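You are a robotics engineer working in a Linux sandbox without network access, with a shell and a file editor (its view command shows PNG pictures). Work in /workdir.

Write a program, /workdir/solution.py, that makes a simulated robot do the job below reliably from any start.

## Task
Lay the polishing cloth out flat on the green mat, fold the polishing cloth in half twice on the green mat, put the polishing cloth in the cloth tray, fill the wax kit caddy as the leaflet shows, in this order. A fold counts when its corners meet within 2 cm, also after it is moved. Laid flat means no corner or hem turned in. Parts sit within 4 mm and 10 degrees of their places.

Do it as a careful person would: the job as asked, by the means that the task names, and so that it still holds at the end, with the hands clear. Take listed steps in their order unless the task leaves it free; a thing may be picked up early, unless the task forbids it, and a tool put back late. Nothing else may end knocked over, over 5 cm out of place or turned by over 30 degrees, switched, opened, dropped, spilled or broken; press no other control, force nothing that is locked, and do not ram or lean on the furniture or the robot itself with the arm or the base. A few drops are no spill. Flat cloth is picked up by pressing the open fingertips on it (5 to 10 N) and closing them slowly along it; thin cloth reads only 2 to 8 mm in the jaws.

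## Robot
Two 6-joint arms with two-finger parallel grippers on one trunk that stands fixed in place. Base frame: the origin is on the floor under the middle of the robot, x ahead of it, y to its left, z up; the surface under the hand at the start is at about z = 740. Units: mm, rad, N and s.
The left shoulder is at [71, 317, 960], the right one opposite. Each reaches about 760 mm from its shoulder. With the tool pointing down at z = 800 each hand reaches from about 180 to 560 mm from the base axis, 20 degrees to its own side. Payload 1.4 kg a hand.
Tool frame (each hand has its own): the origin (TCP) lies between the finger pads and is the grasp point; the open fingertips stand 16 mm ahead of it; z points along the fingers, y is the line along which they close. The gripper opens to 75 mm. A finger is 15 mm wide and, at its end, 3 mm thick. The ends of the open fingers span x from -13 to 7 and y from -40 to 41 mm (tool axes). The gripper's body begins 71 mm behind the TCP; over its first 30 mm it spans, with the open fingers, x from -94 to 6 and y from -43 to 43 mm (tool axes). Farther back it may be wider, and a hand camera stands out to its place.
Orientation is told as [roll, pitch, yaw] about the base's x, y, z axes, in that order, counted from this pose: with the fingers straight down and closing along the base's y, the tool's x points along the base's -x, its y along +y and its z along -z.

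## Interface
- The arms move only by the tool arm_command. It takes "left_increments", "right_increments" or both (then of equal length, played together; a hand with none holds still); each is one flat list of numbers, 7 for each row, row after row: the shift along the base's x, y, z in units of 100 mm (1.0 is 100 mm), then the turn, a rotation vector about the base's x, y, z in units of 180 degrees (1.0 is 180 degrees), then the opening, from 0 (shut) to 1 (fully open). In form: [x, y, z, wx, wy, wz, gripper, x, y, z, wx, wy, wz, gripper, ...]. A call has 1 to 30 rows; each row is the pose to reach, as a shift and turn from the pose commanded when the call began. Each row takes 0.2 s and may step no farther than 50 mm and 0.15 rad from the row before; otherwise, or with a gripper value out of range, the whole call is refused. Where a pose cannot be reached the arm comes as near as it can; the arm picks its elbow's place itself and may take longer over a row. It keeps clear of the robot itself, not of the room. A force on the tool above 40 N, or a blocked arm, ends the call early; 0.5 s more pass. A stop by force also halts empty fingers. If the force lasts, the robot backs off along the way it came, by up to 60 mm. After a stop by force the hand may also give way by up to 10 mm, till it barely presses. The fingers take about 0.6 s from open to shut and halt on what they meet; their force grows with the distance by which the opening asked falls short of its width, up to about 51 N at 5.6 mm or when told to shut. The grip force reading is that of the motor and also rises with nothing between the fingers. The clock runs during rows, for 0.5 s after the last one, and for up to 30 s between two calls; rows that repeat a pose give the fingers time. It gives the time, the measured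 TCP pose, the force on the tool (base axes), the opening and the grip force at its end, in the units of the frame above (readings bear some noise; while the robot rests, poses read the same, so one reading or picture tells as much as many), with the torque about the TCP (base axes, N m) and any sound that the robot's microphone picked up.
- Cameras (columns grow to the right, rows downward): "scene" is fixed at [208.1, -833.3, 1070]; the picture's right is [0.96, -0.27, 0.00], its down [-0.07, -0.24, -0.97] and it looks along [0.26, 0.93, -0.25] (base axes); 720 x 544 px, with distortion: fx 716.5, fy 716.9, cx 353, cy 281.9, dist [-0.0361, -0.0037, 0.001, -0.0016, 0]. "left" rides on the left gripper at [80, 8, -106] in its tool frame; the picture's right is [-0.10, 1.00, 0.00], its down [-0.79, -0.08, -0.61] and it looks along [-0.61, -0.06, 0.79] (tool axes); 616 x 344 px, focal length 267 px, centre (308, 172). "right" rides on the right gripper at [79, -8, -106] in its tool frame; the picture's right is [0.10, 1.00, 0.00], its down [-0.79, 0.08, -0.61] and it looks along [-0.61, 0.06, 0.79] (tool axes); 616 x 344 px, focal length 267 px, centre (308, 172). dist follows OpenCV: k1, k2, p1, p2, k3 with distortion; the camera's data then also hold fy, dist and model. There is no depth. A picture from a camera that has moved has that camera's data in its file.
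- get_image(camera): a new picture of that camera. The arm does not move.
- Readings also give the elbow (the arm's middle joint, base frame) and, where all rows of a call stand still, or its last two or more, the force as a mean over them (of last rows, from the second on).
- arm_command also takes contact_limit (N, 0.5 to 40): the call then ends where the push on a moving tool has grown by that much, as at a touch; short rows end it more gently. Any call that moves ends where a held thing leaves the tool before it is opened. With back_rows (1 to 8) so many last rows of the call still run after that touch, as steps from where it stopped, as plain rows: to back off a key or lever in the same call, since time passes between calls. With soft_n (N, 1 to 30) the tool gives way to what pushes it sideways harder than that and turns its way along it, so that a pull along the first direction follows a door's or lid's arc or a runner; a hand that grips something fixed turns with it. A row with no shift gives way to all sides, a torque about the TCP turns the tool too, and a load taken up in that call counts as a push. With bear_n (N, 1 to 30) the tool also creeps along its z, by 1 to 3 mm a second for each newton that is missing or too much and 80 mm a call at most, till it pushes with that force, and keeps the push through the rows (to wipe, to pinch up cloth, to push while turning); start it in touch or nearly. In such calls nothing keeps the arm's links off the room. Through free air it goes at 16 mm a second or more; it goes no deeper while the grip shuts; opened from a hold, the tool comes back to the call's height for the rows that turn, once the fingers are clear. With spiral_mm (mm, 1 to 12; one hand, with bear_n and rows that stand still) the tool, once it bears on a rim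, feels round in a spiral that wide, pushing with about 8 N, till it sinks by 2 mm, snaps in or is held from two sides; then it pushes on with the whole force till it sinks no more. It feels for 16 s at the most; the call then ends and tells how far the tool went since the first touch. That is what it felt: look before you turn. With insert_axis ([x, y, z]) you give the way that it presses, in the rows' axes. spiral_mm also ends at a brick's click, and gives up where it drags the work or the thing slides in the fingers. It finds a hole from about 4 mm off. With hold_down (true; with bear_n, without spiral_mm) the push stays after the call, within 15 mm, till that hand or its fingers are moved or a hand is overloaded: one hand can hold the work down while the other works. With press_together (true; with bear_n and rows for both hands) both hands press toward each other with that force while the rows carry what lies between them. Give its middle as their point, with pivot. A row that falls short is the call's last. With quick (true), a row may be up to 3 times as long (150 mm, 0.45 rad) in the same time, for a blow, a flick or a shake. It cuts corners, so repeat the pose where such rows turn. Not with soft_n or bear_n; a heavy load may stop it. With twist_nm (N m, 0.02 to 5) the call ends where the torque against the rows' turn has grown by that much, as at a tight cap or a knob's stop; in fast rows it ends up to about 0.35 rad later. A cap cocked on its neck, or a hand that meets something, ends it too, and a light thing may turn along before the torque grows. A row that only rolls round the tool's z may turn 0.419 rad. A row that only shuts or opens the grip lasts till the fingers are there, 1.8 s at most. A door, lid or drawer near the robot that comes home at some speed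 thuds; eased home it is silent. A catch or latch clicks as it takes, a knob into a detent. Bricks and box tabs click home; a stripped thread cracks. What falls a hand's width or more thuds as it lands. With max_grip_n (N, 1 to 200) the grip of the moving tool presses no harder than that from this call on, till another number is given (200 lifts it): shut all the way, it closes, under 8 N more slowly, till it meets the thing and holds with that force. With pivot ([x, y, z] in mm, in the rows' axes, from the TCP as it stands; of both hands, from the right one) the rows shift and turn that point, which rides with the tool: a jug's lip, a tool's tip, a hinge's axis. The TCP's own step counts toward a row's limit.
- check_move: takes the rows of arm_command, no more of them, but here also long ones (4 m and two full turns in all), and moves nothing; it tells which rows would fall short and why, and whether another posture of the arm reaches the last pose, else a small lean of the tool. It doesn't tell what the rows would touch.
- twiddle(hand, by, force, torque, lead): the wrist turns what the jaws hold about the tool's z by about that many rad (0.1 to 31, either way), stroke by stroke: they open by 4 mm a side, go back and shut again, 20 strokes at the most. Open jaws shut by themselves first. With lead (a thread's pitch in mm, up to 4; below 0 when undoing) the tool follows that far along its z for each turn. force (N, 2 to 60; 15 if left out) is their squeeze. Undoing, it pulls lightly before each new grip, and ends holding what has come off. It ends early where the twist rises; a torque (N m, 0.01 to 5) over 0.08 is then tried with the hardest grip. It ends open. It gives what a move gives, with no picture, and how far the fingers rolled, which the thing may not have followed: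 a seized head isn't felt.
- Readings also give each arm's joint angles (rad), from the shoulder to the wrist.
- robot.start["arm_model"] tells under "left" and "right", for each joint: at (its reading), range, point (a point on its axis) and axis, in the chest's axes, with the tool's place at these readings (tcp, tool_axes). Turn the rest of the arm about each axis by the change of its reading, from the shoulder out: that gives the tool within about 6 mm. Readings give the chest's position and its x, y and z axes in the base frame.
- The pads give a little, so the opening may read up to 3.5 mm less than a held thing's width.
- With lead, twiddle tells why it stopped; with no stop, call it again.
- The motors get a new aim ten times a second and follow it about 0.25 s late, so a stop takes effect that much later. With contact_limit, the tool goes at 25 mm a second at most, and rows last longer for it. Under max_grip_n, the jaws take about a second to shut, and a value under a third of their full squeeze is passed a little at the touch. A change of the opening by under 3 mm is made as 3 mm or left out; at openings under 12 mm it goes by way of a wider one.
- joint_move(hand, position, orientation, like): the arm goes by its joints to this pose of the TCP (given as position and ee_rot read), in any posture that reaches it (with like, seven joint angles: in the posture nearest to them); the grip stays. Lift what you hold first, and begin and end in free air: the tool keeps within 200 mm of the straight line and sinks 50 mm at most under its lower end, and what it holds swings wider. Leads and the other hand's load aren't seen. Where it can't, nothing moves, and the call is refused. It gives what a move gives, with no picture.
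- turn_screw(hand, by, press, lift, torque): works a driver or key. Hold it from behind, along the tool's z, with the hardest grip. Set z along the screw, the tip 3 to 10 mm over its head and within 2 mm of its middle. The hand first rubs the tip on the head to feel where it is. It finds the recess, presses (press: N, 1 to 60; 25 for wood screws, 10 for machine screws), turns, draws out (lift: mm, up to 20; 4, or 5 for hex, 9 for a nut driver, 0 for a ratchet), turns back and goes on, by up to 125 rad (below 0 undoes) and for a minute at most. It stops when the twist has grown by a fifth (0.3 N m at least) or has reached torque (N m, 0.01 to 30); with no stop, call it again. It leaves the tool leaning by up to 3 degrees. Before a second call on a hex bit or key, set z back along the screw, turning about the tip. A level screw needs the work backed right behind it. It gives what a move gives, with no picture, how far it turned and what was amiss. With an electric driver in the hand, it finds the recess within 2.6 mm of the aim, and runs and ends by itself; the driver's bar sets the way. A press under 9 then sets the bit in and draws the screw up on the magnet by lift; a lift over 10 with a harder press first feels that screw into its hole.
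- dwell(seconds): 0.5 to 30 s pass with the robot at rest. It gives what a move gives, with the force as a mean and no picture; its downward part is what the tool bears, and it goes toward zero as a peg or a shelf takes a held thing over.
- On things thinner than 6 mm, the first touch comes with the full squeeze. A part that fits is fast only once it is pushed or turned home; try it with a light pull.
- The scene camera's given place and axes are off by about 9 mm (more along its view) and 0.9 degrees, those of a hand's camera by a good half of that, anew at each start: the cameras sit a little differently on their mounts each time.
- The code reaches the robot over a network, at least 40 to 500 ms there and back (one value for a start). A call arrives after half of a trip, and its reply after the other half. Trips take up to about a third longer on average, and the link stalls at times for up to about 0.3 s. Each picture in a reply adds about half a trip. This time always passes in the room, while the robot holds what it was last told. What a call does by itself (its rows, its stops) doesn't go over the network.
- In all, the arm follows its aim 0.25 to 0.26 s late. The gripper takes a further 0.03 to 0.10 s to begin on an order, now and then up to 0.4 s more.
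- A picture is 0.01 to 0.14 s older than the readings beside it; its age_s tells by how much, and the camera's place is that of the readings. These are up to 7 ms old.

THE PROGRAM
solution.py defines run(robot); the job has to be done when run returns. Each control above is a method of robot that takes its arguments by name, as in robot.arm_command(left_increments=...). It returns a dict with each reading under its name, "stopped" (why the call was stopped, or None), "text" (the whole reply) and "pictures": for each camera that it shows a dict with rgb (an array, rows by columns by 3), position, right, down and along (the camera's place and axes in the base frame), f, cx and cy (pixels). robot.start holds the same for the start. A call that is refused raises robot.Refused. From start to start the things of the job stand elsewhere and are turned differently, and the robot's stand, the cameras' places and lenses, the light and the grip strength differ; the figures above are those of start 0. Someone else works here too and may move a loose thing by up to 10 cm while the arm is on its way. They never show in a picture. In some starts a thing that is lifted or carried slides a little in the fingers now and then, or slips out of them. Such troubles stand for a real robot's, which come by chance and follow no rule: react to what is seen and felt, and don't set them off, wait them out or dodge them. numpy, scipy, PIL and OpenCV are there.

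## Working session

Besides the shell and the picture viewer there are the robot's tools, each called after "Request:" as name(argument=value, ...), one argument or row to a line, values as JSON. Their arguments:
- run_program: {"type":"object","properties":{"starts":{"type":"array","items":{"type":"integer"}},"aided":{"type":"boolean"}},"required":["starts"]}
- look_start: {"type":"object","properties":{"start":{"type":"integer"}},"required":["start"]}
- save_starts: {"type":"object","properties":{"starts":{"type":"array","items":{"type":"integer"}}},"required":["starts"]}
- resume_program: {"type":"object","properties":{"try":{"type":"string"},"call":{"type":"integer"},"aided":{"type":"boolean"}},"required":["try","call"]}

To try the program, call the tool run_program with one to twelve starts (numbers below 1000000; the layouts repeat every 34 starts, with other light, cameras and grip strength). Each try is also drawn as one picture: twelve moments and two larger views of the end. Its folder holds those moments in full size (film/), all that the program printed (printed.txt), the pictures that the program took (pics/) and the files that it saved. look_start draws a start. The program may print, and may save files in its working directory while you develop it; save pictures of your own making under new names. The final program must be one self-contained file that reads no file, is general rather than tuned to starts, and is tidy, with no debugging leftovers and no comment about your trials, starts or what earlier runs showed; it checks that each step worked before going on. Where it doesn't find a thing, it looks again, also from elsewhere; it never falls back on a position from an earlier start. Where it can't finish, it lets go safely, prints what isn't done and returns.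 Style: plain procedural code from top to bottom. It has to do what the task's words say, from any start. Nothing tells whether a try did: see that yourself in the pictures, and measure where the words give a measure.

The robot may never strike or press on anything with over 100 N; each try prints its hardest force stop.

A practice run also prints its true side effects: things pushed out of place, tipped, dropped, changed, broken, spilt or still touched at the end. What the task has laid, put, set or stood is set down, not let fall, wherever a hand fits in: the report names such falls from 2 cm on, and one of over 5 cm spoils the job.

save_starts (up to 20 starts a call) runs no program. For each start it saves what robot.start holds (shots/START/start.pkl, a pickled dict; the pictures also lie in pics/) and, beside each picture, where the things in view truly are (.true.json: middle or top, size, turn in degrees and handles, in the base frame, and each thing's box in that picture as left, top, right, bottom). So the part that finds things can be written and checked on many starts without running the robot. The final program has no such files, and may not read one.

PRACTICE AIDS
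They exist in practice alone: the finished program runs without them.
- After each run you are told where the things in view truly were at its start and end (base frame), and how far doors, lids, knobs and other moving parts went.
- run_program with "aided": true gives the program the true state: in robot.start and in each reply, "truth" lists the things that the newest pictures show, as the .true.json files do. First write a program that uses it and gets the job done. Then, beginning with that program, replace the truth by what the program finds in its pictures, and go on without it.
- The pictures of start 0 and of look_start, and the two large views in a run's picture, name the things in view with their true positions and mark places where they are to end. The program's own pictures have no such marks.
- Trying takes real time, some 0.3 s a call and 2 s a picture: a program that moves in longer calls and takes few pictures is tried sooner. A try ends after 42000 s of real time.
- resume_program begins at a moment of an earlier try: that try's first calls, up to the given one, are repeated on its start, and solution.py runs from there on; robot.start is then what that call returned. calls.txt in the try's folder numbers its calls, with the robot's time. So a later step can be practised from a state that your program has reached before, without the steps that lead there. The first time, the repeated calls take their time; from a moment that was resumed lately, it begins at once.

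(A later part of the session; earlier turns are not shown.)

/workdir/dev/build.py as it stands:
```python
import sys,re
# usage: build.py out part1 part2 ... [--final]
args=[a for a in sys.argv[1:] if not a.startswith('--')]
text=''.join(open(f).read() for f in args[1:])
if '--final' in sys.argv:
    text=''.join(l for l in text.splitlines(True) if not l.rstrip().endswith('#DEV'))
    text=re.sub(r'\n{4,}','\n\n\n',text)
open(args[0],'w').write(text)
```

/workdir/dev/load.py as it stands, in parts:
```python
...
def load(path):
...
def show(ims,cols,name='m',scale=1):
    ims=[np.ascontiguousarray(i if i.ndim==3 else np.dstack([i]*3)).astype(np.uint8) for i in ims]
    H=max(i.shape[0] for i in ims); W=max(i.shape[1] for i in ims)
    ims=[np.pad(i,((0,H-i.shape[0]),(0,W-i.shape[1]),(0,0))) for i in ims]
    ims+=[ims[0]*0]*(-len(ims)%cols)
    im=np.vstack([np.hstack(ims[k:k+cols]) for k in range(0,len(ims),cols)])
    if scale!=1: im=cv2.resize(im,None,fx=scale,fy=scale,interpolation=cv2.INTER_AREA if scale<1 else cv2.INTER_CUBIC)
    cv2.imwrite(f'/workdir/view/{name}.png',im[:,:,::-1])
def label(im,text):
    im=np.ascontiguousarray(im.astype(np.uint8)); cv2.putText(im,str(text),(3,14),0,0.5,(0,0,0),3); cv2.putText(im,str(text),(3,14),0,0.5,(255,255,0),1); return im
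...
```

```bash
cd /workdir/runs; for s in 0 9 5 19 13 26 4 11; do echo "== $s"; awk '/ FLAT|NOT FLAT/{f=1} f' 022_start$s/log.txt | grep -E "TRUTH|ACT (fold2|stage|stow|span)|BITE|LEFT BEH|PINCHED|DONE" | sed -E 's/ open .*//; s/^ *([0-9.]+) +[0-9]+ /\1 /; s/, /,/g; s/np.int64//' | cut -c1-130 | grep -vE "TRUTH (crease|pushed|dragged)"; done
```

```text
== 0
313.7 PINCHED [('left',2.2,0,-90,0),('right',2.2,0,89,0)]
317.1 TRUTH hanging [[-37,212,28],[213,-40,39],[230,-22,53],[-17,224,30]]
320.7 TRUTH held [[-81,162,1],[154,-107,2],[152,-106,8],[-75,160,10]]
324.4 DONE fold1 True
335.3 TRUTH survey [[-80,161,1],[152,-113,2],[146,-114,9],[-76,157,10]]
335.3 ACT fold2 right 1.3018399952312585 [('l',0,39,-16,'camera in 1.0 lean in -0.3'),('r',0,39,40,'camera in 0.8 lean in 0.6')]
349.2 BITE right 7.409028750798209 aside 2.140256445099504
358.7 PINCHED [('right',1.8,0,39,0)]
358.7 ACT stage 4 0 5.0
368.0 BITE left 1.6209544969897545 aside 1.6213558106697465
373.8 BITE left 2.355347863451674 aside -1.4765782868659008
379.5 BITE left 3.8165544697229628 aside 1.9993301168864146
386.3 PINCHED [('left',2.0,0,39,-16)]
386.3 LEFT BEHIND -4.5
386.3 TRUTH rim [[-66,150,1],[140,-98,2],[124,-81,8],[-51,128,10]]
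386.3 ACT span 138.63134252570774 5.0
395.7 TRUTH hanging [[-116,203,20],[-100,172,23],[-132,146,41],[-130,203,59]]
403.4 TRUTH held [[-20,148,1],[-18,126,1],[-56,83,1],[0,125,12]]
407.2 DONE fold2 True
416.0 TRUTH survey [[-19,147,1],[-17,125,1],[-56,83,1],[1,124,12]]
418.7 ACT stow 8 0 -50.259915845390665 False
418.7 ACT stow 12 0 -50.259915845390665 False
418.7 DONE stow False
421.7 TRUTH end [[-19,147,1],[-17,125,1],[-56,83,1],[1,124,12]]
== 9
423.5 PINCHED [('left',2.8,0,-89,0),('right',2.8,0,-89,0)]
427.5 TRUTH hanging [[-81,221,28],[206,10,35],[216,24,48],[-62,238,37]]
431.4 TRUTH held [[-97,170,1],[187,-49,1],[186,-51,3],[-92,166,12]]
437.6 DONE fold1 True
448.8 TRUTH survey [[-97,170,1],[187,-50,1],[183,-57,3],[-91,165,12]]
448.8 ACT fold2 right 0.9758992379251359 [('l',0,51,-28,'camera in 0.9 lean in -0.5'),('r',0,51,32,'camera in 0.8 lean in 0.5')]
458.7 BITE right 5.266528530871673 aside -1.6274766810131975
465.0 PINCHED [('right',2.2,0,51,0)]
465.0 ACT stage 4 0 5.0
479.0 BITE left 3.611222374087024 aside -1.005702030400189
485.5 PINCHED [('left',2.0,0,51,-28)]
485.5 LEFT BEHIND -0.5
485.5 TRUTH rim [[-84,156,1],[163,-51,1],[148,-49,5],[-66,134,13]]
485.5 ACT span 139.44529070501062 5.0
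492.3 TRUTH hanging [[-116,118,23],[-105,59,32],[-113,57,53],[-173,94,38]]
496.6 TRUTH held [[-26,73,2],[-51,25,1],[-41,10,1],[-93,24,12]]
502.4 DONE fold2 True
513.5 TRUTH survey [[-26,73,2],[-52,25,1],[-41,10,1],[-94,25,12]]
524.1 BITE right 5.114142623323245 aside 2.9443540116708116
530.6 PINCHED [('right',2.0,0,-48,0)]
530.6 ACT stow 8 0 -45.97850363006195 True
530.6 TRUTH taken [[-26,73,1],[-52,25,1],[-41,10,1],[-88,24,12]]
534.6 TRUTH lifted [[46,-40,2],[11,-84,1],[21,-107,1],[-27,-67,12]]
539.9 TRUTH held [[68,-248,48],[26,-255,3],[62,-303,2],[-7,-257,35]]
544.2 DONE stow True
546.3 TRUTH end [[69,-250,47],[26,-255,3],[62,-303,2],[-7,-257,35]]
== 5
400.7 PINCHED [('left',2.4,0,-93,-8),('right',2.1,0,86,0)]
404.0 TRUTH hanging [[211,-39,46],[-25,211,34],[-38,216,29],[193,-53,36]]
407.4 TRUTH held [[170,-115,9],[-50,154,2],[-57,160,1],[168,-109,1]]
411.4 DONE fold1 True
422.4 TRUTH survey [[168,-117,8],[-56,153,3],[-57,160,1],[167,-109,1]]
422.4 ACT fold2 right 0.898859482603678 [('l',0,39,-32,'camera in 0.8 lean in -0.5'),('r',0,39,24,'camera in 0.9 lean in 0.4')]
431.6 BITE left 14.514688178673147 aside -1.1744130074702386
448.3 BITE right 8.713203758323637 aside 1.7695195567514217
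457.4 PINCHED [('right',1.8,0,39,0)]
457.4 ACT stage 4 0 7.0
466.9 BITE left 4.2802192912282795 aside 2.813210737505525
476.3 PINCHED [('left',2.1,0,39,-32)]
476.3 LEFT BEHIND 0.0
476.3 TRUTH rim [[147,-89,7],[-40,129,3],[-47,149,1],[157,-99,1]]
476.3 ACT span 136.7076483463151 7.0
482.9 TRUTH hanging [[-71,83,43],[-124,135,46],[-75,157,19],[-77,154,23]]
486.9 TRUTH held [[-3,53,1],[-8,85,5],[5,110,1],[4,98,1]]
491.6 DONE fold2 True
498.9 TRUTH survey [[-3,53,1],[-8,85,5],[5,110,1],[4,98,1]]
510.9 BITE right 7.490102506541525 aside -2.9246107485163533
520.8 PINCHED [('right',3.0,7,140,0)]
520.8 ACT stow 8 0 -58.12568384370373 True
520.8 TRUTH taken [[-2,50,1],[3,78,6],[10,104,1],[8,94,1]]
524.3 TRUTH lifted [[63,-72,1],[86,-79,5],[104,-53,2],[95,-59,1]]
529.5 TRUTH held [[34,-307,2],[57,-311,6],[74,-285,2],[64,-293,2]]
533.1 DONE stow True
535.0 TRUTH end [[33,-307,2],[56,-309,6],[72,-283,2],[63,-291,2]]
== 19
433.5 PINCHED [('left',2.6,0,-92,0),('right',2.4,-14,72,0)]
437.9 TRUTH hanging [[207,9,44],[-67,221,29],[-89,204,32],[204,1,44]]
441.6 TRUTH held [[186,-48,0],[-91,166,13],[-99,168,1],[176,-62,1]]
446.4 DONE fold1 True
458.3 TRUTH survey [[186,-52,0],[-91,164,14],[-98,167,1],[176,-62,1]]
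458.3 ACT fold2 right 0.9761413638889311 [('l',0,53,-24,'camera in 0.9 lean in -0.4'),('r',0,53,36,'camera in 0.8 lean in 0.6')]
469.5 BITE left 11.375374048445124 aside 2.755002225285176
489.2 BITE right 7.492284541139835 aside 1.3348454550356854
495.5 PINCHED [('right',2.0,0,53,8)]
495.5 ACT stage 4 0 7.0
505.0 BITE left 6.422976950588227 aside 2.165599759966304
511.0 PINCHED [('left',2.9,0,53,-24)]
511.0 LEFT BEHIND 2.5
511.0 TRUTH rim [[166,-36,4],[-62,141,15],[-83,154,1],[172,-41,3]]
511.0 ACT span 139.41712426332066 7.0
517.9 TRUTH hanging [[-102,106,37],[-125,158,46],[-105,152,21],[-102,122,27]]
525.8 TRUTH held [[-51,39,5],[-19,86,12],[-34,103,1],[-49,79,1]]
540.0 DONE fold2 True
549.5 TRUTH survey [[-51,40,3],[-21,89,11],[-35,104,1],[-49,79,1]]
563.1 BITE right 13.568722504184901 aside -1.4253910441402249
566.6 BITE right 11.206482784204873 aside -2.424747146632203
571.7 BITE right 10.648254016315882 aside -2.0610613647965943
577.4 PINCHED [('right',2.6,7,141,0)]
577.4 ACT stow 8 0 -52.04644897385999 True
577.4 TRUTH taken [[-48,39,8],[-2,75,13],[-30,101,1],[-47,77,1]]
581.2 TRUTH lifted [[25,-69,1],[71,-105,4],[41,-10,1],[22,-29,1]]
586.6 TRUTH held [[74,-305,3],[61,-322,16],[51,-231,40],[43,-244,28]]
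590.5 DONE stow True
592.4 TRUTH end [[74,-305,3],[61,-322,16],[51,-231,40],[43,-244,28]]
== 13
403.3 PINCHED [('left',2.2,0,-93,0),('right',2.2,-7,78,0)]
407.5 TRUTH hanging [[219,29,44],[-51,242,40],[-77,228,31],[210,15,33]]
411.1 TRUTH held [[184,-43,2],[-98,167,12],[-105,168,1],[185,-43,0]]
415.9 DONE fold1 True
427.6 TRUTH survey [[181,-46,3],[-99,166,13],[-105,168,1],[185,-43,0]]
427.6 ACT fold2 right 0.8836503116790477 [('l',0,53,-32,'camera in 0.8 lean in -0.5'),('r',0,53,24,'camera in 0.9 lean in 0.4')]
443.5 BITE right 7.480349926555724 aside 3.1608067529339423
453.4 PINCHED [('right',1.9,0,53,8)]
453.4 ACT stage 25 45 7.0
463.9 BITE left 5.417702810531376 aside 2.0108946388982263
473.2 PINCHED [('left',1.2,0,53,-32)]
473.2 LEFT BEHIND 2.5
473.2 TRUTH rim [[113,-2,1],[-84,110,13],[-98,125,1],[140,-35,1]]
473.2 ACT span 138.6008109139707 7.0
479.2 TRUTH hanging [[-72,113,56],[-131,153,57],[-108,143,33],[-79,125,44]]
483.3 TRUTH held [[-5,79,1],[-27,80,22],[-50,93,1],[2,70,14]]
493.2 DONE fold2 True
501.4 TRUTH survey [[-5,79,1],[-29,83,20],[-51,94,1],[1,72,15]]
516.9 BITE right 14.633737805735013 aside -0.5477200197564956
521.7 BITE right 14.235374660196449 aside -1.557709425446953
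526.6 BITE right 10.452245160817098 aside -3.2231407384304323
535.2 PINCHED [('right',2.5,7,162,-28)]
535.2 ACT stow 8 0 -82.6697070159478 True
535.2 TRUTH taken [[2,77,1],[-14,74,16],[-38,88,1],[8,74,12]]
539.5 TRUTH lifted [[127,-66,1],[58,-48,22],[41,-24,2],[115,-73,9]]
545.4 TRUTH held [[85,-343,2],[52,-300,19],[63,-272,2],[93,-359,11]]
554.2 DONE stow True
555.9 TRUTH end [[85,-342,2],[51,-297,20],[62,-270,2],[95,-357,12]]
== 26
383.7 PINCHED [('left',2.4,0,-97,-12),('right',2.2,0,82,0)]
388.0 TRUTH hanging [[-24,-296,52],[213,-37,54],[220,-22,45],[-39,-258,31]]
391.9 TRUTH held [[-85,-200,24],[164,48,4],[170,59,5],[-75,-174,11]]
397.5 DONE fold1 True
410.3 TRUTH survey [[-87,-201,19],[161,50,4],[170,59,5],[-74,-174,10]]
410.3 ACT fold2 left 0.8842717351347628 [('l',0,318,28,'camera in 0.9 lean in 0.5'),('r',0,318,-28,'camera in 0.9 lean in -0.5')]
426.3 BITE left 12.663544341609938 aside 1.0244180144871782
434.8 BITE left 1.9783880352169305 aside -0.3015589083447201
440.1 BITE left 7.3088940861504 aside 0.0865114739521732
446.6 PINCHED [('left',1.8,0,318,0)]
446.6 ACT stage 25 45 7.0
458.6 BITE right 2.5581663254579423 aside -1.2401782579235683
464.3 BITE right 8.143178065196953 aside -1.7336142246308064
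470.7 PINCHED [('right',2.7,0,318,-28)]
470.7 LEFT BEHIND -9.5
470.7 TRUTH rim [[-62,-152,14],[102,0,3],[125,8,4],[-52,-131,18]]
470.7 ACT span 146.06285478188238 7.0
477.2 TRUTH hanging [[133,67,49],[160,115,49],[183,31,72],[154,34,78]]
481.6 TRUTH held [[60,6,3],[76,32,1],[103,-48,3],[92,-51,1]]
489.2 DONE fold2 True
498.9 TRUTH survey [[59,5,1],[73,23,1],[100,-52,3],[92,-50,2]]
513.2 PINCHED [('right',3.6,0,-47,0)]
513.2 ACT stow 30 24 61.882336742935685 False
524.8 BITE right 13.917350358599837 aside 0.6892466377574483
530.2 BITE right 15.72796696635117 aside -1.4026298518544003
535.7 BITE right 8.888057935379107 aside -2.2183462466496415
541.8 PINCHED [('right',0.0,-14,27,0)]
541.8 ACT stow 8 0 61.882336742935685 False
546.2 DONE stow False
549.1 TRUTH end [[59,5,1],[70,-14,9],[99,-48,2],[91,-49,1]]
== 4
454.0 PINCHED [('left',2.5,0,-99,-4),('right',2.5,0,80,0)]
458.0 TRUTH hanging [[-42,-281,50],[219,-56,80],[167,2,31],[-58,-254,22]]
461.6 TRUTH held [[-77,-207,6],[143,63,15],[177,38,1],[-54,-228,1]]
466.6 DONE fold1 True
478.1 TRUTH survey [[-77,-206,6],[139,66,14],[177,38,1],[-54,-228,1]]
478.1 ACT fold2 left 0.7564591086494452 [('l',0,318,16,'camera in 1.0 lean in 0.3'),('r',0,318,-32,'camera in 0.8 lean in -0.5')]
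493.2 BITE left 8.156153800280627 aside 0.4902082263353684
499.1 PINCHED [('left',6.7,0,318,4)]
499.1 ACT stage 4 0 5.0
509.1 BITE right -1.0285996443296064 aside -1.167639205668898
515.0 BITE right -0.9491380394948248 aside -4.790878238602505
520.1 BITE right 3.5235692732625212 aside -1.5095341231969326
526.0 PINCHED [('right',2.5,0,318,-32)]
526.0 LEFT BEHIND -2.0
526.0 TRUTH rim [[-70,-187,4],[125,46,14],[167,14,1],[-44,-214,4]]
526.0 ACT span 149.41743838738432 5.0
536.0 TRUTH hanging [[115,99,20],[177,158,38],[213,106,32],[187,80,27]]
544.3 TRUTH held [[62,54,1],[103,60,18],[143,30,2],[141,30,1]]
549.2 DONE fold2 True
557.9 TRUTH survey [[62,54,1],[104,61,18],[143,30,2],[141,30,1]]
570.1 PINCHED [('right',1.8,0,-47,0)]
570.1 ACT stow 30 24 54.16704899450497 False
581.9 BITE right 11.025937804476413 aside 0.8502946951309942
588.4 BITE right 10.324685113094175 aside 0.1969863652145494
594.1 PINCHED [('right',2.3,-14,27,0)]
594.1 ACT stow 8 0 54.16704899450497 True
594.1 TRUTH taken [[62,54,1],[94,20,16],[141,32,2],[141,30,1]]
598.0 TRUTH lifted [[40,-36,1],[34,-109,22],[84,-7,2],[84,-8,1]]
603.7 TRUTH held [[38,-273,2],[85,-334,14],[-14,-175,3],[-12,-174,1]]
607.4 DONE stow True
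609.6 TRUTH end [[38,-273,2],[91,-330,14],[-14,-175,3],[-12,-174,1]]
== 11
533.3 PINCHED [('left',6.6,0,-95,0),('right',6.3,0,84,0)]
537.1 TRUTH hanging [[217,-32,67],[-19,227,54],[-24,219,46],[184,-54,30]]
540.6 TRUTH held [[159,-74,7],[-72,194,3],[-65,196,15],[159,-71,3]]
545.5 DONE fold1 True
555.1 TRUTH survey [[137,-103,8],[-62,190,4],[-54,191,17],[134,-99,3]]
555.1 ACT fold2 right 0.9730285426357108 [('l',0,33,-24,'camera in 0.9 lean in -0.4'),('r',0,33,40,'camera in 0.8 lean in 0.6')]
565.8 BITE left 12.072550506339818 aside 1.4364000675979636
585.9 BITE right 8.27960188918098 aside -0.058186744217507455
591.9 PINCHED [('right',2.0,0,33,0)]
591.9 ACT stage 4 0 7.0
604.5 BITE left 5.481288833547591 aside 1.8678260338606991
610.6 PINCHED [('left',2.0,0,33,-24)]
610.6 LEFT BEHIND 6.0
610.6 TRUTH rim [[117,-71,11],[-35,156,6],[-37,179,19],[126,-82,3]]
610.6 ACT span 134.51146006682248 7.0
620.6 TRUTH hanging [[-92,115,43],[-107,149,56],[-105,180,38],[-64,146,27]]
630.8 TRUTH held [[-36,38,14],[-1,66,5],[6,95,20],[8,75,7]]
640.3 DONE fold2 True
648.5 TRUTH survey [[-37,38,13],[-2,67,6],[6,96,21],[7,75,8]]
665.2 PINCHED [('right',3.0,0,42,20)]
665.2 ACT stow 30 24 -59.19690616798144 False
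677.9 BITE right 15.602496319896666 aside 0.4614044150934378
682.9 BITE right 15.661923810441486 aside -0.6242932862243294
687.9 BITE right 8.782101131123143 aside 0.7251344259709742
693.6 PINCHED [('right',2.3,7,140,-4)]
693.6 ACT stow 8 0 -59.19690616798144 True
693.6 TRUTH taken [[-35,34,13],[40,44,11],[2,84,20],[5,72,7]]
697.4 TRUTH lifted [[12,-21,15],[88,-118,26],[26,28,20],[27,17,7]]
703.2 TRUTH held [[35,-249,28],[35,-338,2],[21,-163,34],[7,-140,15]]
707.2 DONE stow True
708.9 TRUTH end [[36,-249,27],[42,-335,2],[14,-157,32],[7,-140,15]]
```

```bash
cd /workdir/dev; cat v12.py | head -40; cat v10.py | head -30; for s in 0 9 5 19 13; do echo $s; awk '/ FLAT|NOT FLAT/{f=1} f' ../runs/022_start$s/log.txt | grep -E "SURVEY|ACT lay2|shifts|LAY" | cut -c1-100; done
```

```text
# python3 v12.py RUN s:first,... n cell : n surveys from index first on
from load import *
run=sys.argv[1]; n=int(sys.argv[3]); cell=float(sys.argv[4]); ims=[]
for spec in sys.argv[2].split(','):
    s,lo=spec.split(':'); lo=int(lo); p=f'{run}_start{s}'; V=load(p); conv=mat_offset(p); row=[]
    for k,nums in list(enumerate(state['surveys']))[lo:lo+n]:
        vs=[V[i-1] for i in nums]; im,pix=ortho(vs,cell,(195,225))
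        for n_,tag,t in state.get('truths',[]):
            if n_==nums[-1]:
                for j,c in enumerate(conv(t['own_corners'])): cv2.circle(im,tp(pix(c)),3,[(255,0,255),(0,255,255),(255,255,255),(0,0,255)][j],-1)
        row.append(label(im,f'{s}.{k}'))
    ims+=row+[im*0]*(n-len(row))
show(ims,int(sys.argv[5]) if len(sys.argv)>5 else n)
# python3 v10.py RUN start:lo-hi[,..] cols scale : tagged fingertip crops in a range of picture numbers
from load import *
run=sys.argv[1]; ims=[]
for spec in sys.argv[2].split(','):
    s,r=spec.split(':'); lo,hi=map(int,r.split('-'))
    V=load(f'{run}_start{s}')
    for hand in HANDS:
        for v in V:
            if lo<=v['number']<=hi and v.get('tag') and v['hand']==hand:
                ims.append(label(v['rgb'][20:290,148:468].copy(),f"{s}/{v['number']} {hand[0]} {v['tag']}"))
show(ims,int(sys.argv[3]),'m',float(sys.argv[4]))
0
 313.7  2060 shifts [0.0, 0.0, 0.0, 0.0, 0.0, 0.0, 0.0]
 335.3  2176 SURVEY 7 left 2 [-0.  0.] [(35, -205, 99, 2.7), (151, -113, 96, 1.7), (-77, 160, 96, 2.
 386.3  2550 ACT lay2 0.905488577462384 [ 25.1 -25.1] -45.55982743261105
 386.3  2550 shifts [0.0, 0.0, 0.0, 0.0, 0.0, 0.0, 0.0]
 416.0  2757 SURVEY 8 left 3 [0.1 0. ] [(-13, -74, 108, 2.5), (97, 17, 83, 3.3), (-18, 145, 98, 1.7)
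9
 423.5  2465 shifts [0.0, 0.0, 0.0, 0.0, 0.0, 0.0, 0.0]
 448.8  2585 SURVEY 10 right 3 [-0.1 -0.2] [(95, -168, 98, 2.2), (183, -50, 113, 2.6), (-96, 169, 10
 485.5  2848 ACT lay2 0.7157003401934926 [ 25.1 -95.1] -45.14306989179197
 485.5  2848 shifts [0.0, 0.0, 0.0, 0.0, 0.0, 0.0, 0.0]
 513.5  2975 SURVEY 11 right 2 [0. 0.] [(-7, -159, 123, 2.9), (81, -47, 119, 1.4), (-27, 72, 99, 1.7
5
 400.7  2478 shifts [0.0, 0.0, 0.0, 0.0, 0.0, 0.0, 0.0]
 422.4  2588 SURVEY 10 left 2 [-0.1  0.1] [(59, -208, 100, 1.8), (170, -117, 102, 2.5), (-57, 157, 9
 476.3  2904 ACT lay2 0.5568947473342696 [ 60.1 -60.1] -45.531057728896776
 476.3  2904 shifts [0.0, 0.0, 0.0, 0.0, 0.0, 0.0, 0.0]
 498.9  3017 SURVEY 11 left 2 [-0.   0.1] [(21, -115, 113, 5.3), (120, -24, 94, 3.1), (5, 108, 96, 1
19
 433.5  2525 shifts [0.0, 0.0, 0.0, 0.0, 0.0, 0.0, 0.0]
 458.3  2660 SURVEY 12 left 2 [ 0. -0.] [(110, -156, 86, 7.6), (183, -52, 112, 2.6), (-96, 166, 96, 
 511.0  2975 ACT lay2 0.6888109627960537 [ 25.1 -60.1] -45.009345734642494
 511.0  2976 shifts [0.0, 0.0, 0.0, 0.0, 0.0, 0.0, 0.0]
 549.5  3234 SURVEY 13 left 3 [ 0.1 -0.1] [(-8, -115, 118, 4.0), (88, -21, 102, 2.3), (-34, 102, 97,
13
 403.3  2482 shifts [0.0, 0.0, 0.0, 0.0, 0.0, 0.0, 0.0]
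 427.6  2607 SURVEY 9 left 2 [-0.1 -0. ] [(97, -162, 97, 1.9), (183, -43, 102, 2.0), (-103, 169, 96,
 473.2  2879 ACT lay2 0.5910072446393946 [ 73.6 -42.5] -30.2223974263671
 473.2  2880 shifts [0.0, 0.0, 0.0, 0.0, 0.0, 0.0, 0.0]
 501.4  3024 SURVEY 10 left 2 [0. 0.] [(66, -101, 134, 1.9), (124, 8, 120, 1.8), (-51, 92, 97, 1.6),
```

```bash
cd /workdir/dev; python3 v12.py 022 0:6,9:9,5:9,19:11,13:8 3 1.5 5; python3 - <<'E'
import cv2
print(cv2.imread('/workdir/view/m.png').shape)
E
```

```text
(780, 1500, 3)
```

View /workdir/view/m.png

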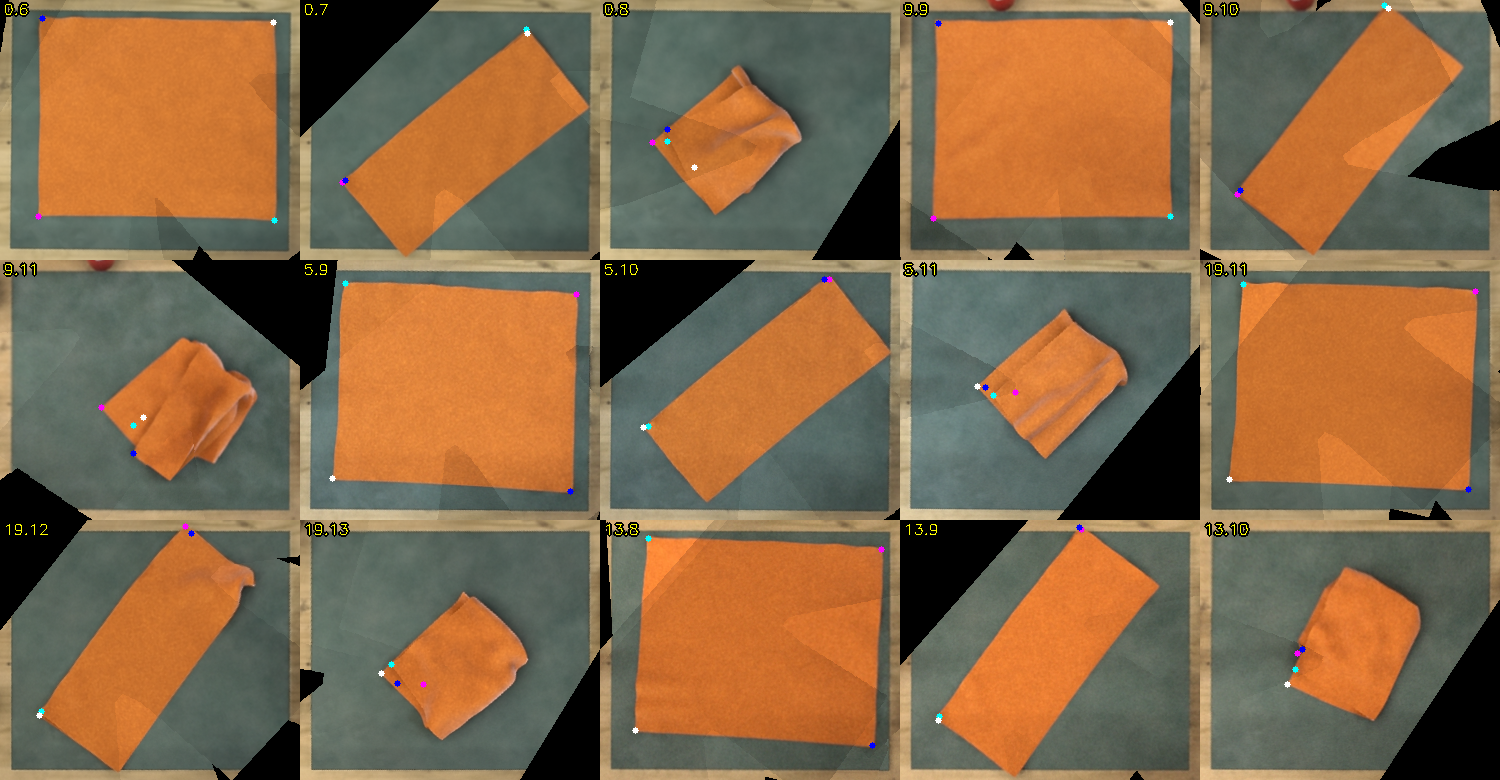

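```bash
cd /workdir/dev; for s in 0 9 5 13; do echo $s; awk '/ACT fold2/{f=1} /DONE fold2/{f=0} f' ../runs/022_start$s/log.txt | grep -E "picture" | awk '{printf "%s ", $4}'; echo;  grep -E "TRUTH (crease|pushed|dragged)" ../runs/022_start$s/log.txt | cut -c1-110; done
```

```text
0
50 51 52 53 54 55 56 57 58 59 60 61 62 63 64 65 66 
 358.7  2311 TRUTH crease [[-84, 155, 1], [143, -119, 2], [132, -112, 10], [-79, 143, 10]] open 0.48 top 24.0 
 360.7  2332 TRUTH dragged [[-84, 155, 1], [143, -119, 2], [127, -100, 8], [-68, 134, 10]] open 0.49 top 47.0 
9
60 61 62 63 64 65 66 67 68 69 70 71 72 
 465.0  2677 TRUTH crease [[-101, 158, 1], [168, -66, 1], [152, -61, 5], [-89, 144, 13]] open 0.47 top 33.0 si
 467.6  2695 TRUTH dragged [[-101, 158, 1], [168, -66, 1], [151, -59, 4], [-78, 137, 13]] open 0.47 top 44.0 s
5
73 74 75 76 77 78 79 80 81 82 83 84 85 86 87 88 89 90 
 436.8  2662 TRUTH pushed [[168, -116, 9], [-56, 153, 3], [-57, 160, 1], [167, -110, 1]] open 0.52 top 10.0 si
 457.4  2773 TRUTH crease [[153, -111, 8], [-58, 139, 3], [-61, 154, 1], [160, -118, 1]] open 0.48 top 30.0 si
 459.3  2785 TRUTH dragged [[150, -104, 8], [-53, 134, 3], [-61, 154, 1], [160, -118, 1]] open 0.48 top 43.0 s
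13
63 64 65 66 67 68 69 70 71 72 73 74 75 
 453.4  2729 TRUTH crease [[164, -48, 4], [-97, 148, 13], [-106, 162, 1], [177, -52, 1]] open 0.48 top 24.0 si
 456.0  2747 TRUTH dragged [[132, -40, 3], [-93, 113, 13], [-100, 127, 1], [152, -47, 1]] open 0.46 top 59.0 s
```

```bash
cd /workdir/dev; cat v11.py; python3 - <<'E'
from load import *
ims=[]
for s,nums in ((0,(51,54,55,61,62,63,64)),(9,(61,63,64,66,67,68,69)),(5,(78,80,81,82,83,85,86)),(13,(64,66,67,68,69,71,72))):
    V=load(f'022_start{s}')
    for n in nums[1:]:
        v=V[n-1]; ims.append(label(v['rgb'][0:300,128:488].copy(),f"{s}/{n} {v['hand'][0]} {v.get('tag')}"))
show(ims,6,'m',0.75)
E
```

```text
# python3 v11.py RUN start n1,n2,.. cols scale [x0 x1 y0 y1]: whole pictures
from load import *
V=load(f'{sys.argv[1]}_start{sys.argv[2]}'); c=list(map(int,sys.argv[6:10])) if len(sys.argv)>6 else [0,616,0,344]
show([label(V[int(n)-1]['rgb'][c[2]:c[3],c[0]:c[1]].copy(),f"{n} {V[int(n)-1].get('tag','')}") for n in sys.argv[3].split(',')],int(sys.argv[4]),'m',float(sys.argv[5]))
```

View /workdir/view/m.png

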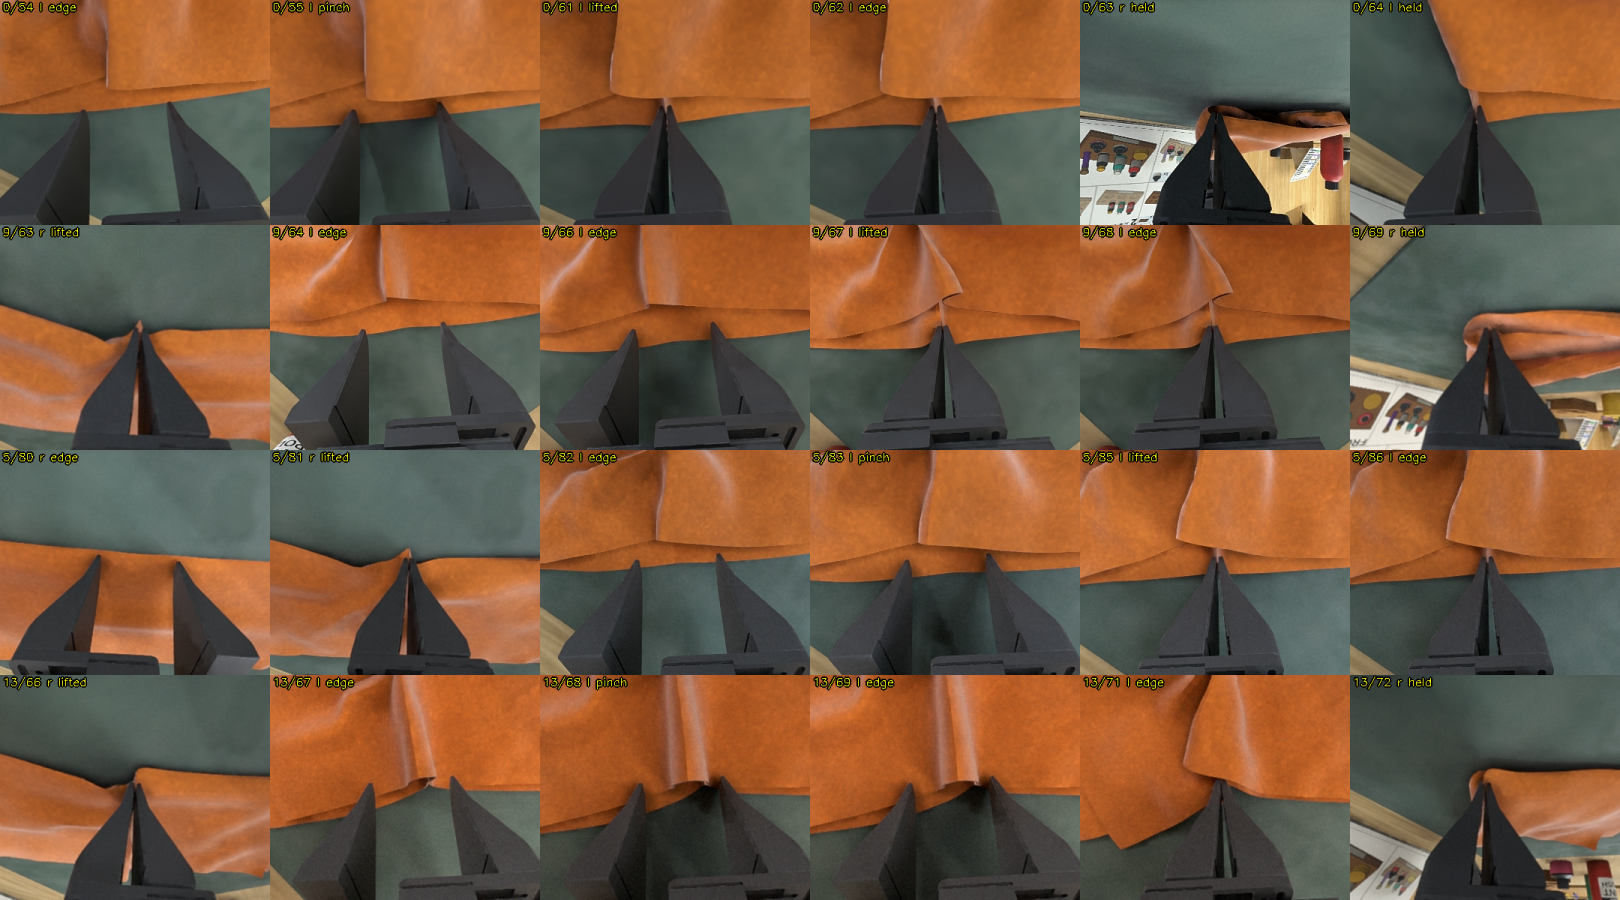

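```bash
cd /workdir/dev; python3 - <<'E'
from load import *
ims=[]
for s in (5,19,11):
    V=load(f'022_start{s}')
    k=[v['number'] for v in V if v.get('tag')=='edge'][0]
    for n in (k,k+2,k+3,k+4):
        v=V[n-1]; g=v['rgb'][40:240,178:438].astype(float); ims.append(label(np.clip((g-40)*1.3,0,255),f"{s}/{n} {v['hand'][0]} {v.get('tag')}"))
show(ims,4,'m',1.4)
E
grep -h "TRUTH survey" ../runs/022_start{0,9,5,19,13}/log.txt | grep -E "open (0.9|1)" | cut -c1-170
```

```text
 281.9  1916 TRUTH survey [[-130, 167, 1], [-133, -187, 1], [164, -183, 4], [166, 163, 8]] open 1.0 top 8.0 sides [354. 297. 346. 296.] diag [457. 460.]
 386.2  2341 TRUTH survey [[-132, 175, 1], [-129, -181, 1], [162, -179, 1], [160, 169, 10]] open 0.99 top 10.0 sides [356. 291. 348. 292.] diag [460. 454.]
 309.5  2127 TRUTH survey [[162, -180, 1], [167, 160, 1], [-114, 171, 1], [-133, -185, 8]] open 0.98 top 13.0 sides [340. 281. 357. 295.] diag [447. 457.]
 341.5  2252 TRUTH survey [[155, -183, 1], [162, 160, 1], [-132, 174, 2], [-141, -183, 8]] open 0.99 top 8.0 sides [343. 294. 357. 296.] diag [458. 458.]
 372.2  2354 TRUTH survey [[146, -187, 1], [159, 159, 1], [-134, 175, 2], [-149, -182, 8]] open 1.0 top 8.0 sides [346. 293. 357. 295.] diag [458. 460.]
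 332.3  2141 TRUTH survey [[160, -181, 1], [159, 160, 12], [-128, 183, 6], [-134, -173, 1]] open 0.97 top 12.0 sides [341. 288. 356. 294.] diag [464. 444.]
 369.5  2276 TRUTH survey [[155, -183, 1], [159, 160, 12], [-132, 182, 6], [-142, -176, 1]] open 1.0 top 12.0 sides [343. 292. 358. 297.] diag [464. 451.]
 403.9  2402 TRUTH survey [[148, -187, 1], [159, 160, 13], [-134, 181, 6], [-149, -177, 1]] open 1.0 top 13.0 sides [347. 294. 358. 297.] diag [464. 457.]
 329.4  2188 TRUTH survey [[165, -189, 1], [167, 154, 10], [-107, 172, 1], [-131, -184, 7]] open 0.99 top 16.0 sides [343. 275. 357. 296.] diag [452. 451.]
 369.6  2351 TRUTH survey [[152, -196, 1], [167, 154, 10], [-121, 172, 1], [-142, -184, 7]] open 1.0 top 10.0 sides [350. 289. 357. 294.] diag [458. 458.]
```

View /workdir/view/m.png

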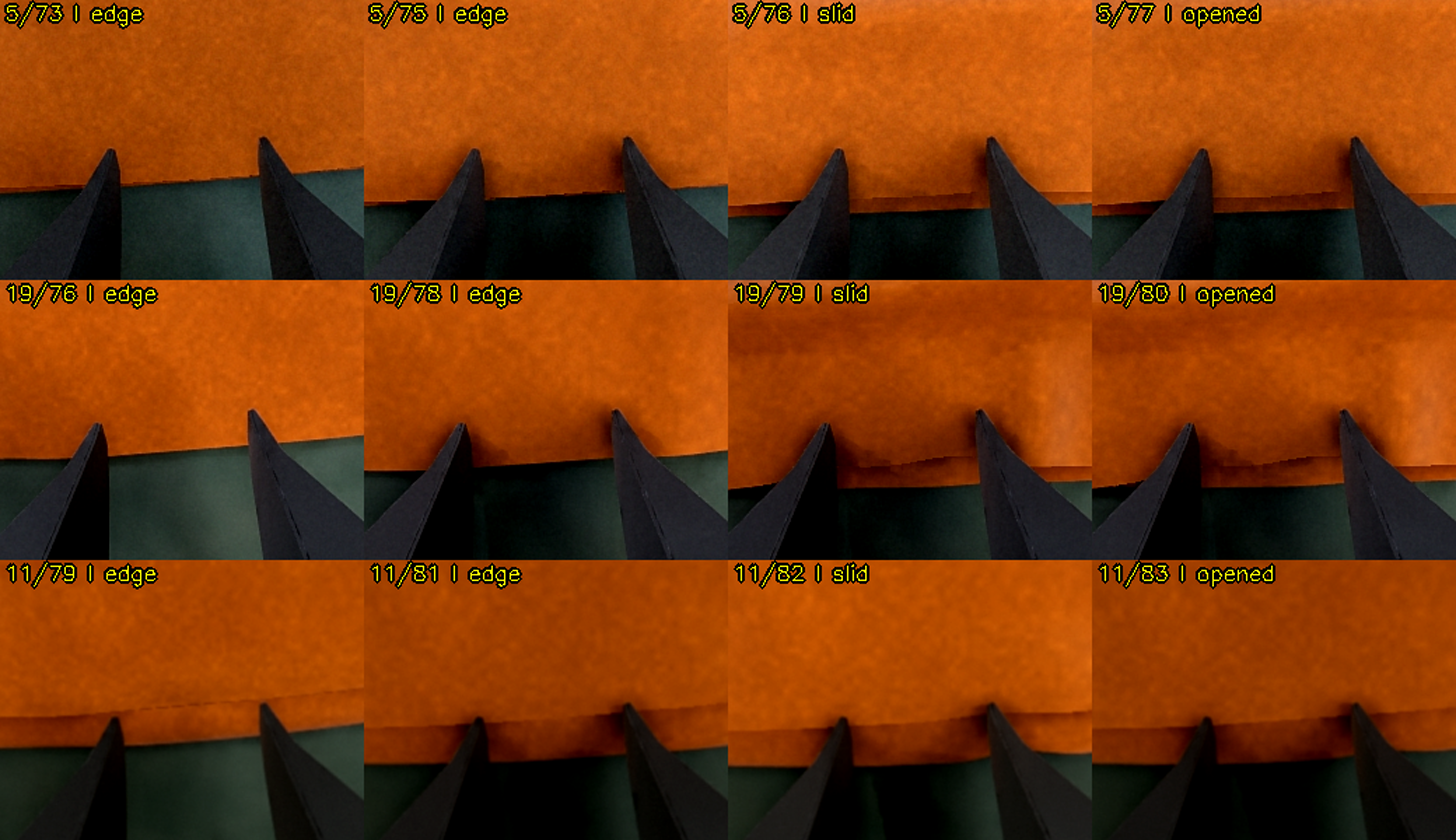

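```bash
cd /workdir
cat dev/mkresume.py; cat dev/mk.sh; grep -n "picture" runs/022_start0/log.txt | awk '$1>0' | sed -n '44,52p'; grep -E "^ *(1[89][0-9]|20[0-9]) " runs/022_start0/calls.txt | cut -c1-100 | head -30; head -3 runs/022_start0/calls.txt | cut -c1-200
```

```text
# writes src/x_resume.py: the calibration of a recorded try, for resume experiments
import sys,pickle,numpy as np,base64,zlib
d=pickle.load(open('/workdir/runs/%s/views.pkl'%sys.argv[1],'rb')); n=int(sys.argv[2])
v=d['views'][n-1]
keep={k:d[k] for k in ('estimate','doubt','mount','lens','parts','fixtures')}
keep['doubt']=keep['doubt']
keep['aim0']={v['hand']:v['q']+0.004*np.arctanh(np.clip(v['sense'],-1+1e-15,1-1e-15))}
keep['layout']=int(sys.argv[1].split('start')[1])%34
open('/workdir/src/x_resume.py','w').write('RESUME = %r\n'%base64.b64encode(zlib.compress(pickle.dumps(keep))).decode()+'''

def resume(robot):
    import base64, zlib
    kept = pickle.loads(zlib.decompress(base64.b64decode(RESUME)))
    state.clear()
    state.update(robot=robot, aim={}, goal={}, sense={}, grip={}, holding={}, pictures=[], t0=time.time(), floor=870, misses=0, **kept)
    state["reading"] = robot.dwell(seconds=0.5)
    for hand in HANDS:
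        q = read_angles(hand)
        park_q = np.array([(1 if hand == "left" else -1) * 0.75, -0.15, 1.65, 1.35, 0.0, 0.0])
        aim = kept["aim0"].get(hand, park_q + FRICTION_LAG * np.sign(park_q - q))
        state["aim"][hand], state["goal"][hand], state["sense"][hand], state["grip"][hand] = aim, q, np.zeros(6), jaw_width(hand)
        log("resume", hand, (aim - q) / DEG)
''')
#!/bin/bash
cd /workdir; python3 dev/build.py solution.py src/p[1-8]*.py src/x_layouts.py src/x_dev.py "$@"; python3 -m py_compile solution.py
278: 320.7  2120   picture 44 left
279: 320.7  2122   picture 45 right
282: 322.7  2142   picture 46 left
283: 322.7  2144   picture 47 right
290: 333.6  2170   picture 48 left
293: 335.3  2175   picture 49 left
301: 345.1  2197   picture 50 right
307: 349.2  2216   picture 51 right
308: 349.2  2219   picture 52 right
180 333.6 s arm_command
181 333.6 s get_image
182 335.3 s arm_command
183 335.4 s get_image
184 335.6 s get_image
185 340.9 s arm_command
186 345.1 s arm_command
187 345.2 s get_image
188 346.3 s arm_command
189 347.1 s arm_command
190 347.9 s arm_command
191 349.2 s arm_command
192 349.3 s get_image
193 349.4 s get_image
194 351.0 s arm_command
195 354.6 s arm_command
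196 357.0 s arm_command
197 358.7 s arm_command
198 358.7 s get_image
199 358.9 s get_image
200 360.7 s arm_command
201 360.8 s get_image
202 364.0 s arm_command
203 364.0 s get_image
204 365.1 s arm_command
205 365.9 s arm_command
206 366.6 s arm_command
207 368.0 s arm_command
208 368.0 s get_image
209 368.1 s get_image
1 0.1 s get_image
2 0.2 s get_image
3 3.8 s arm_command
```

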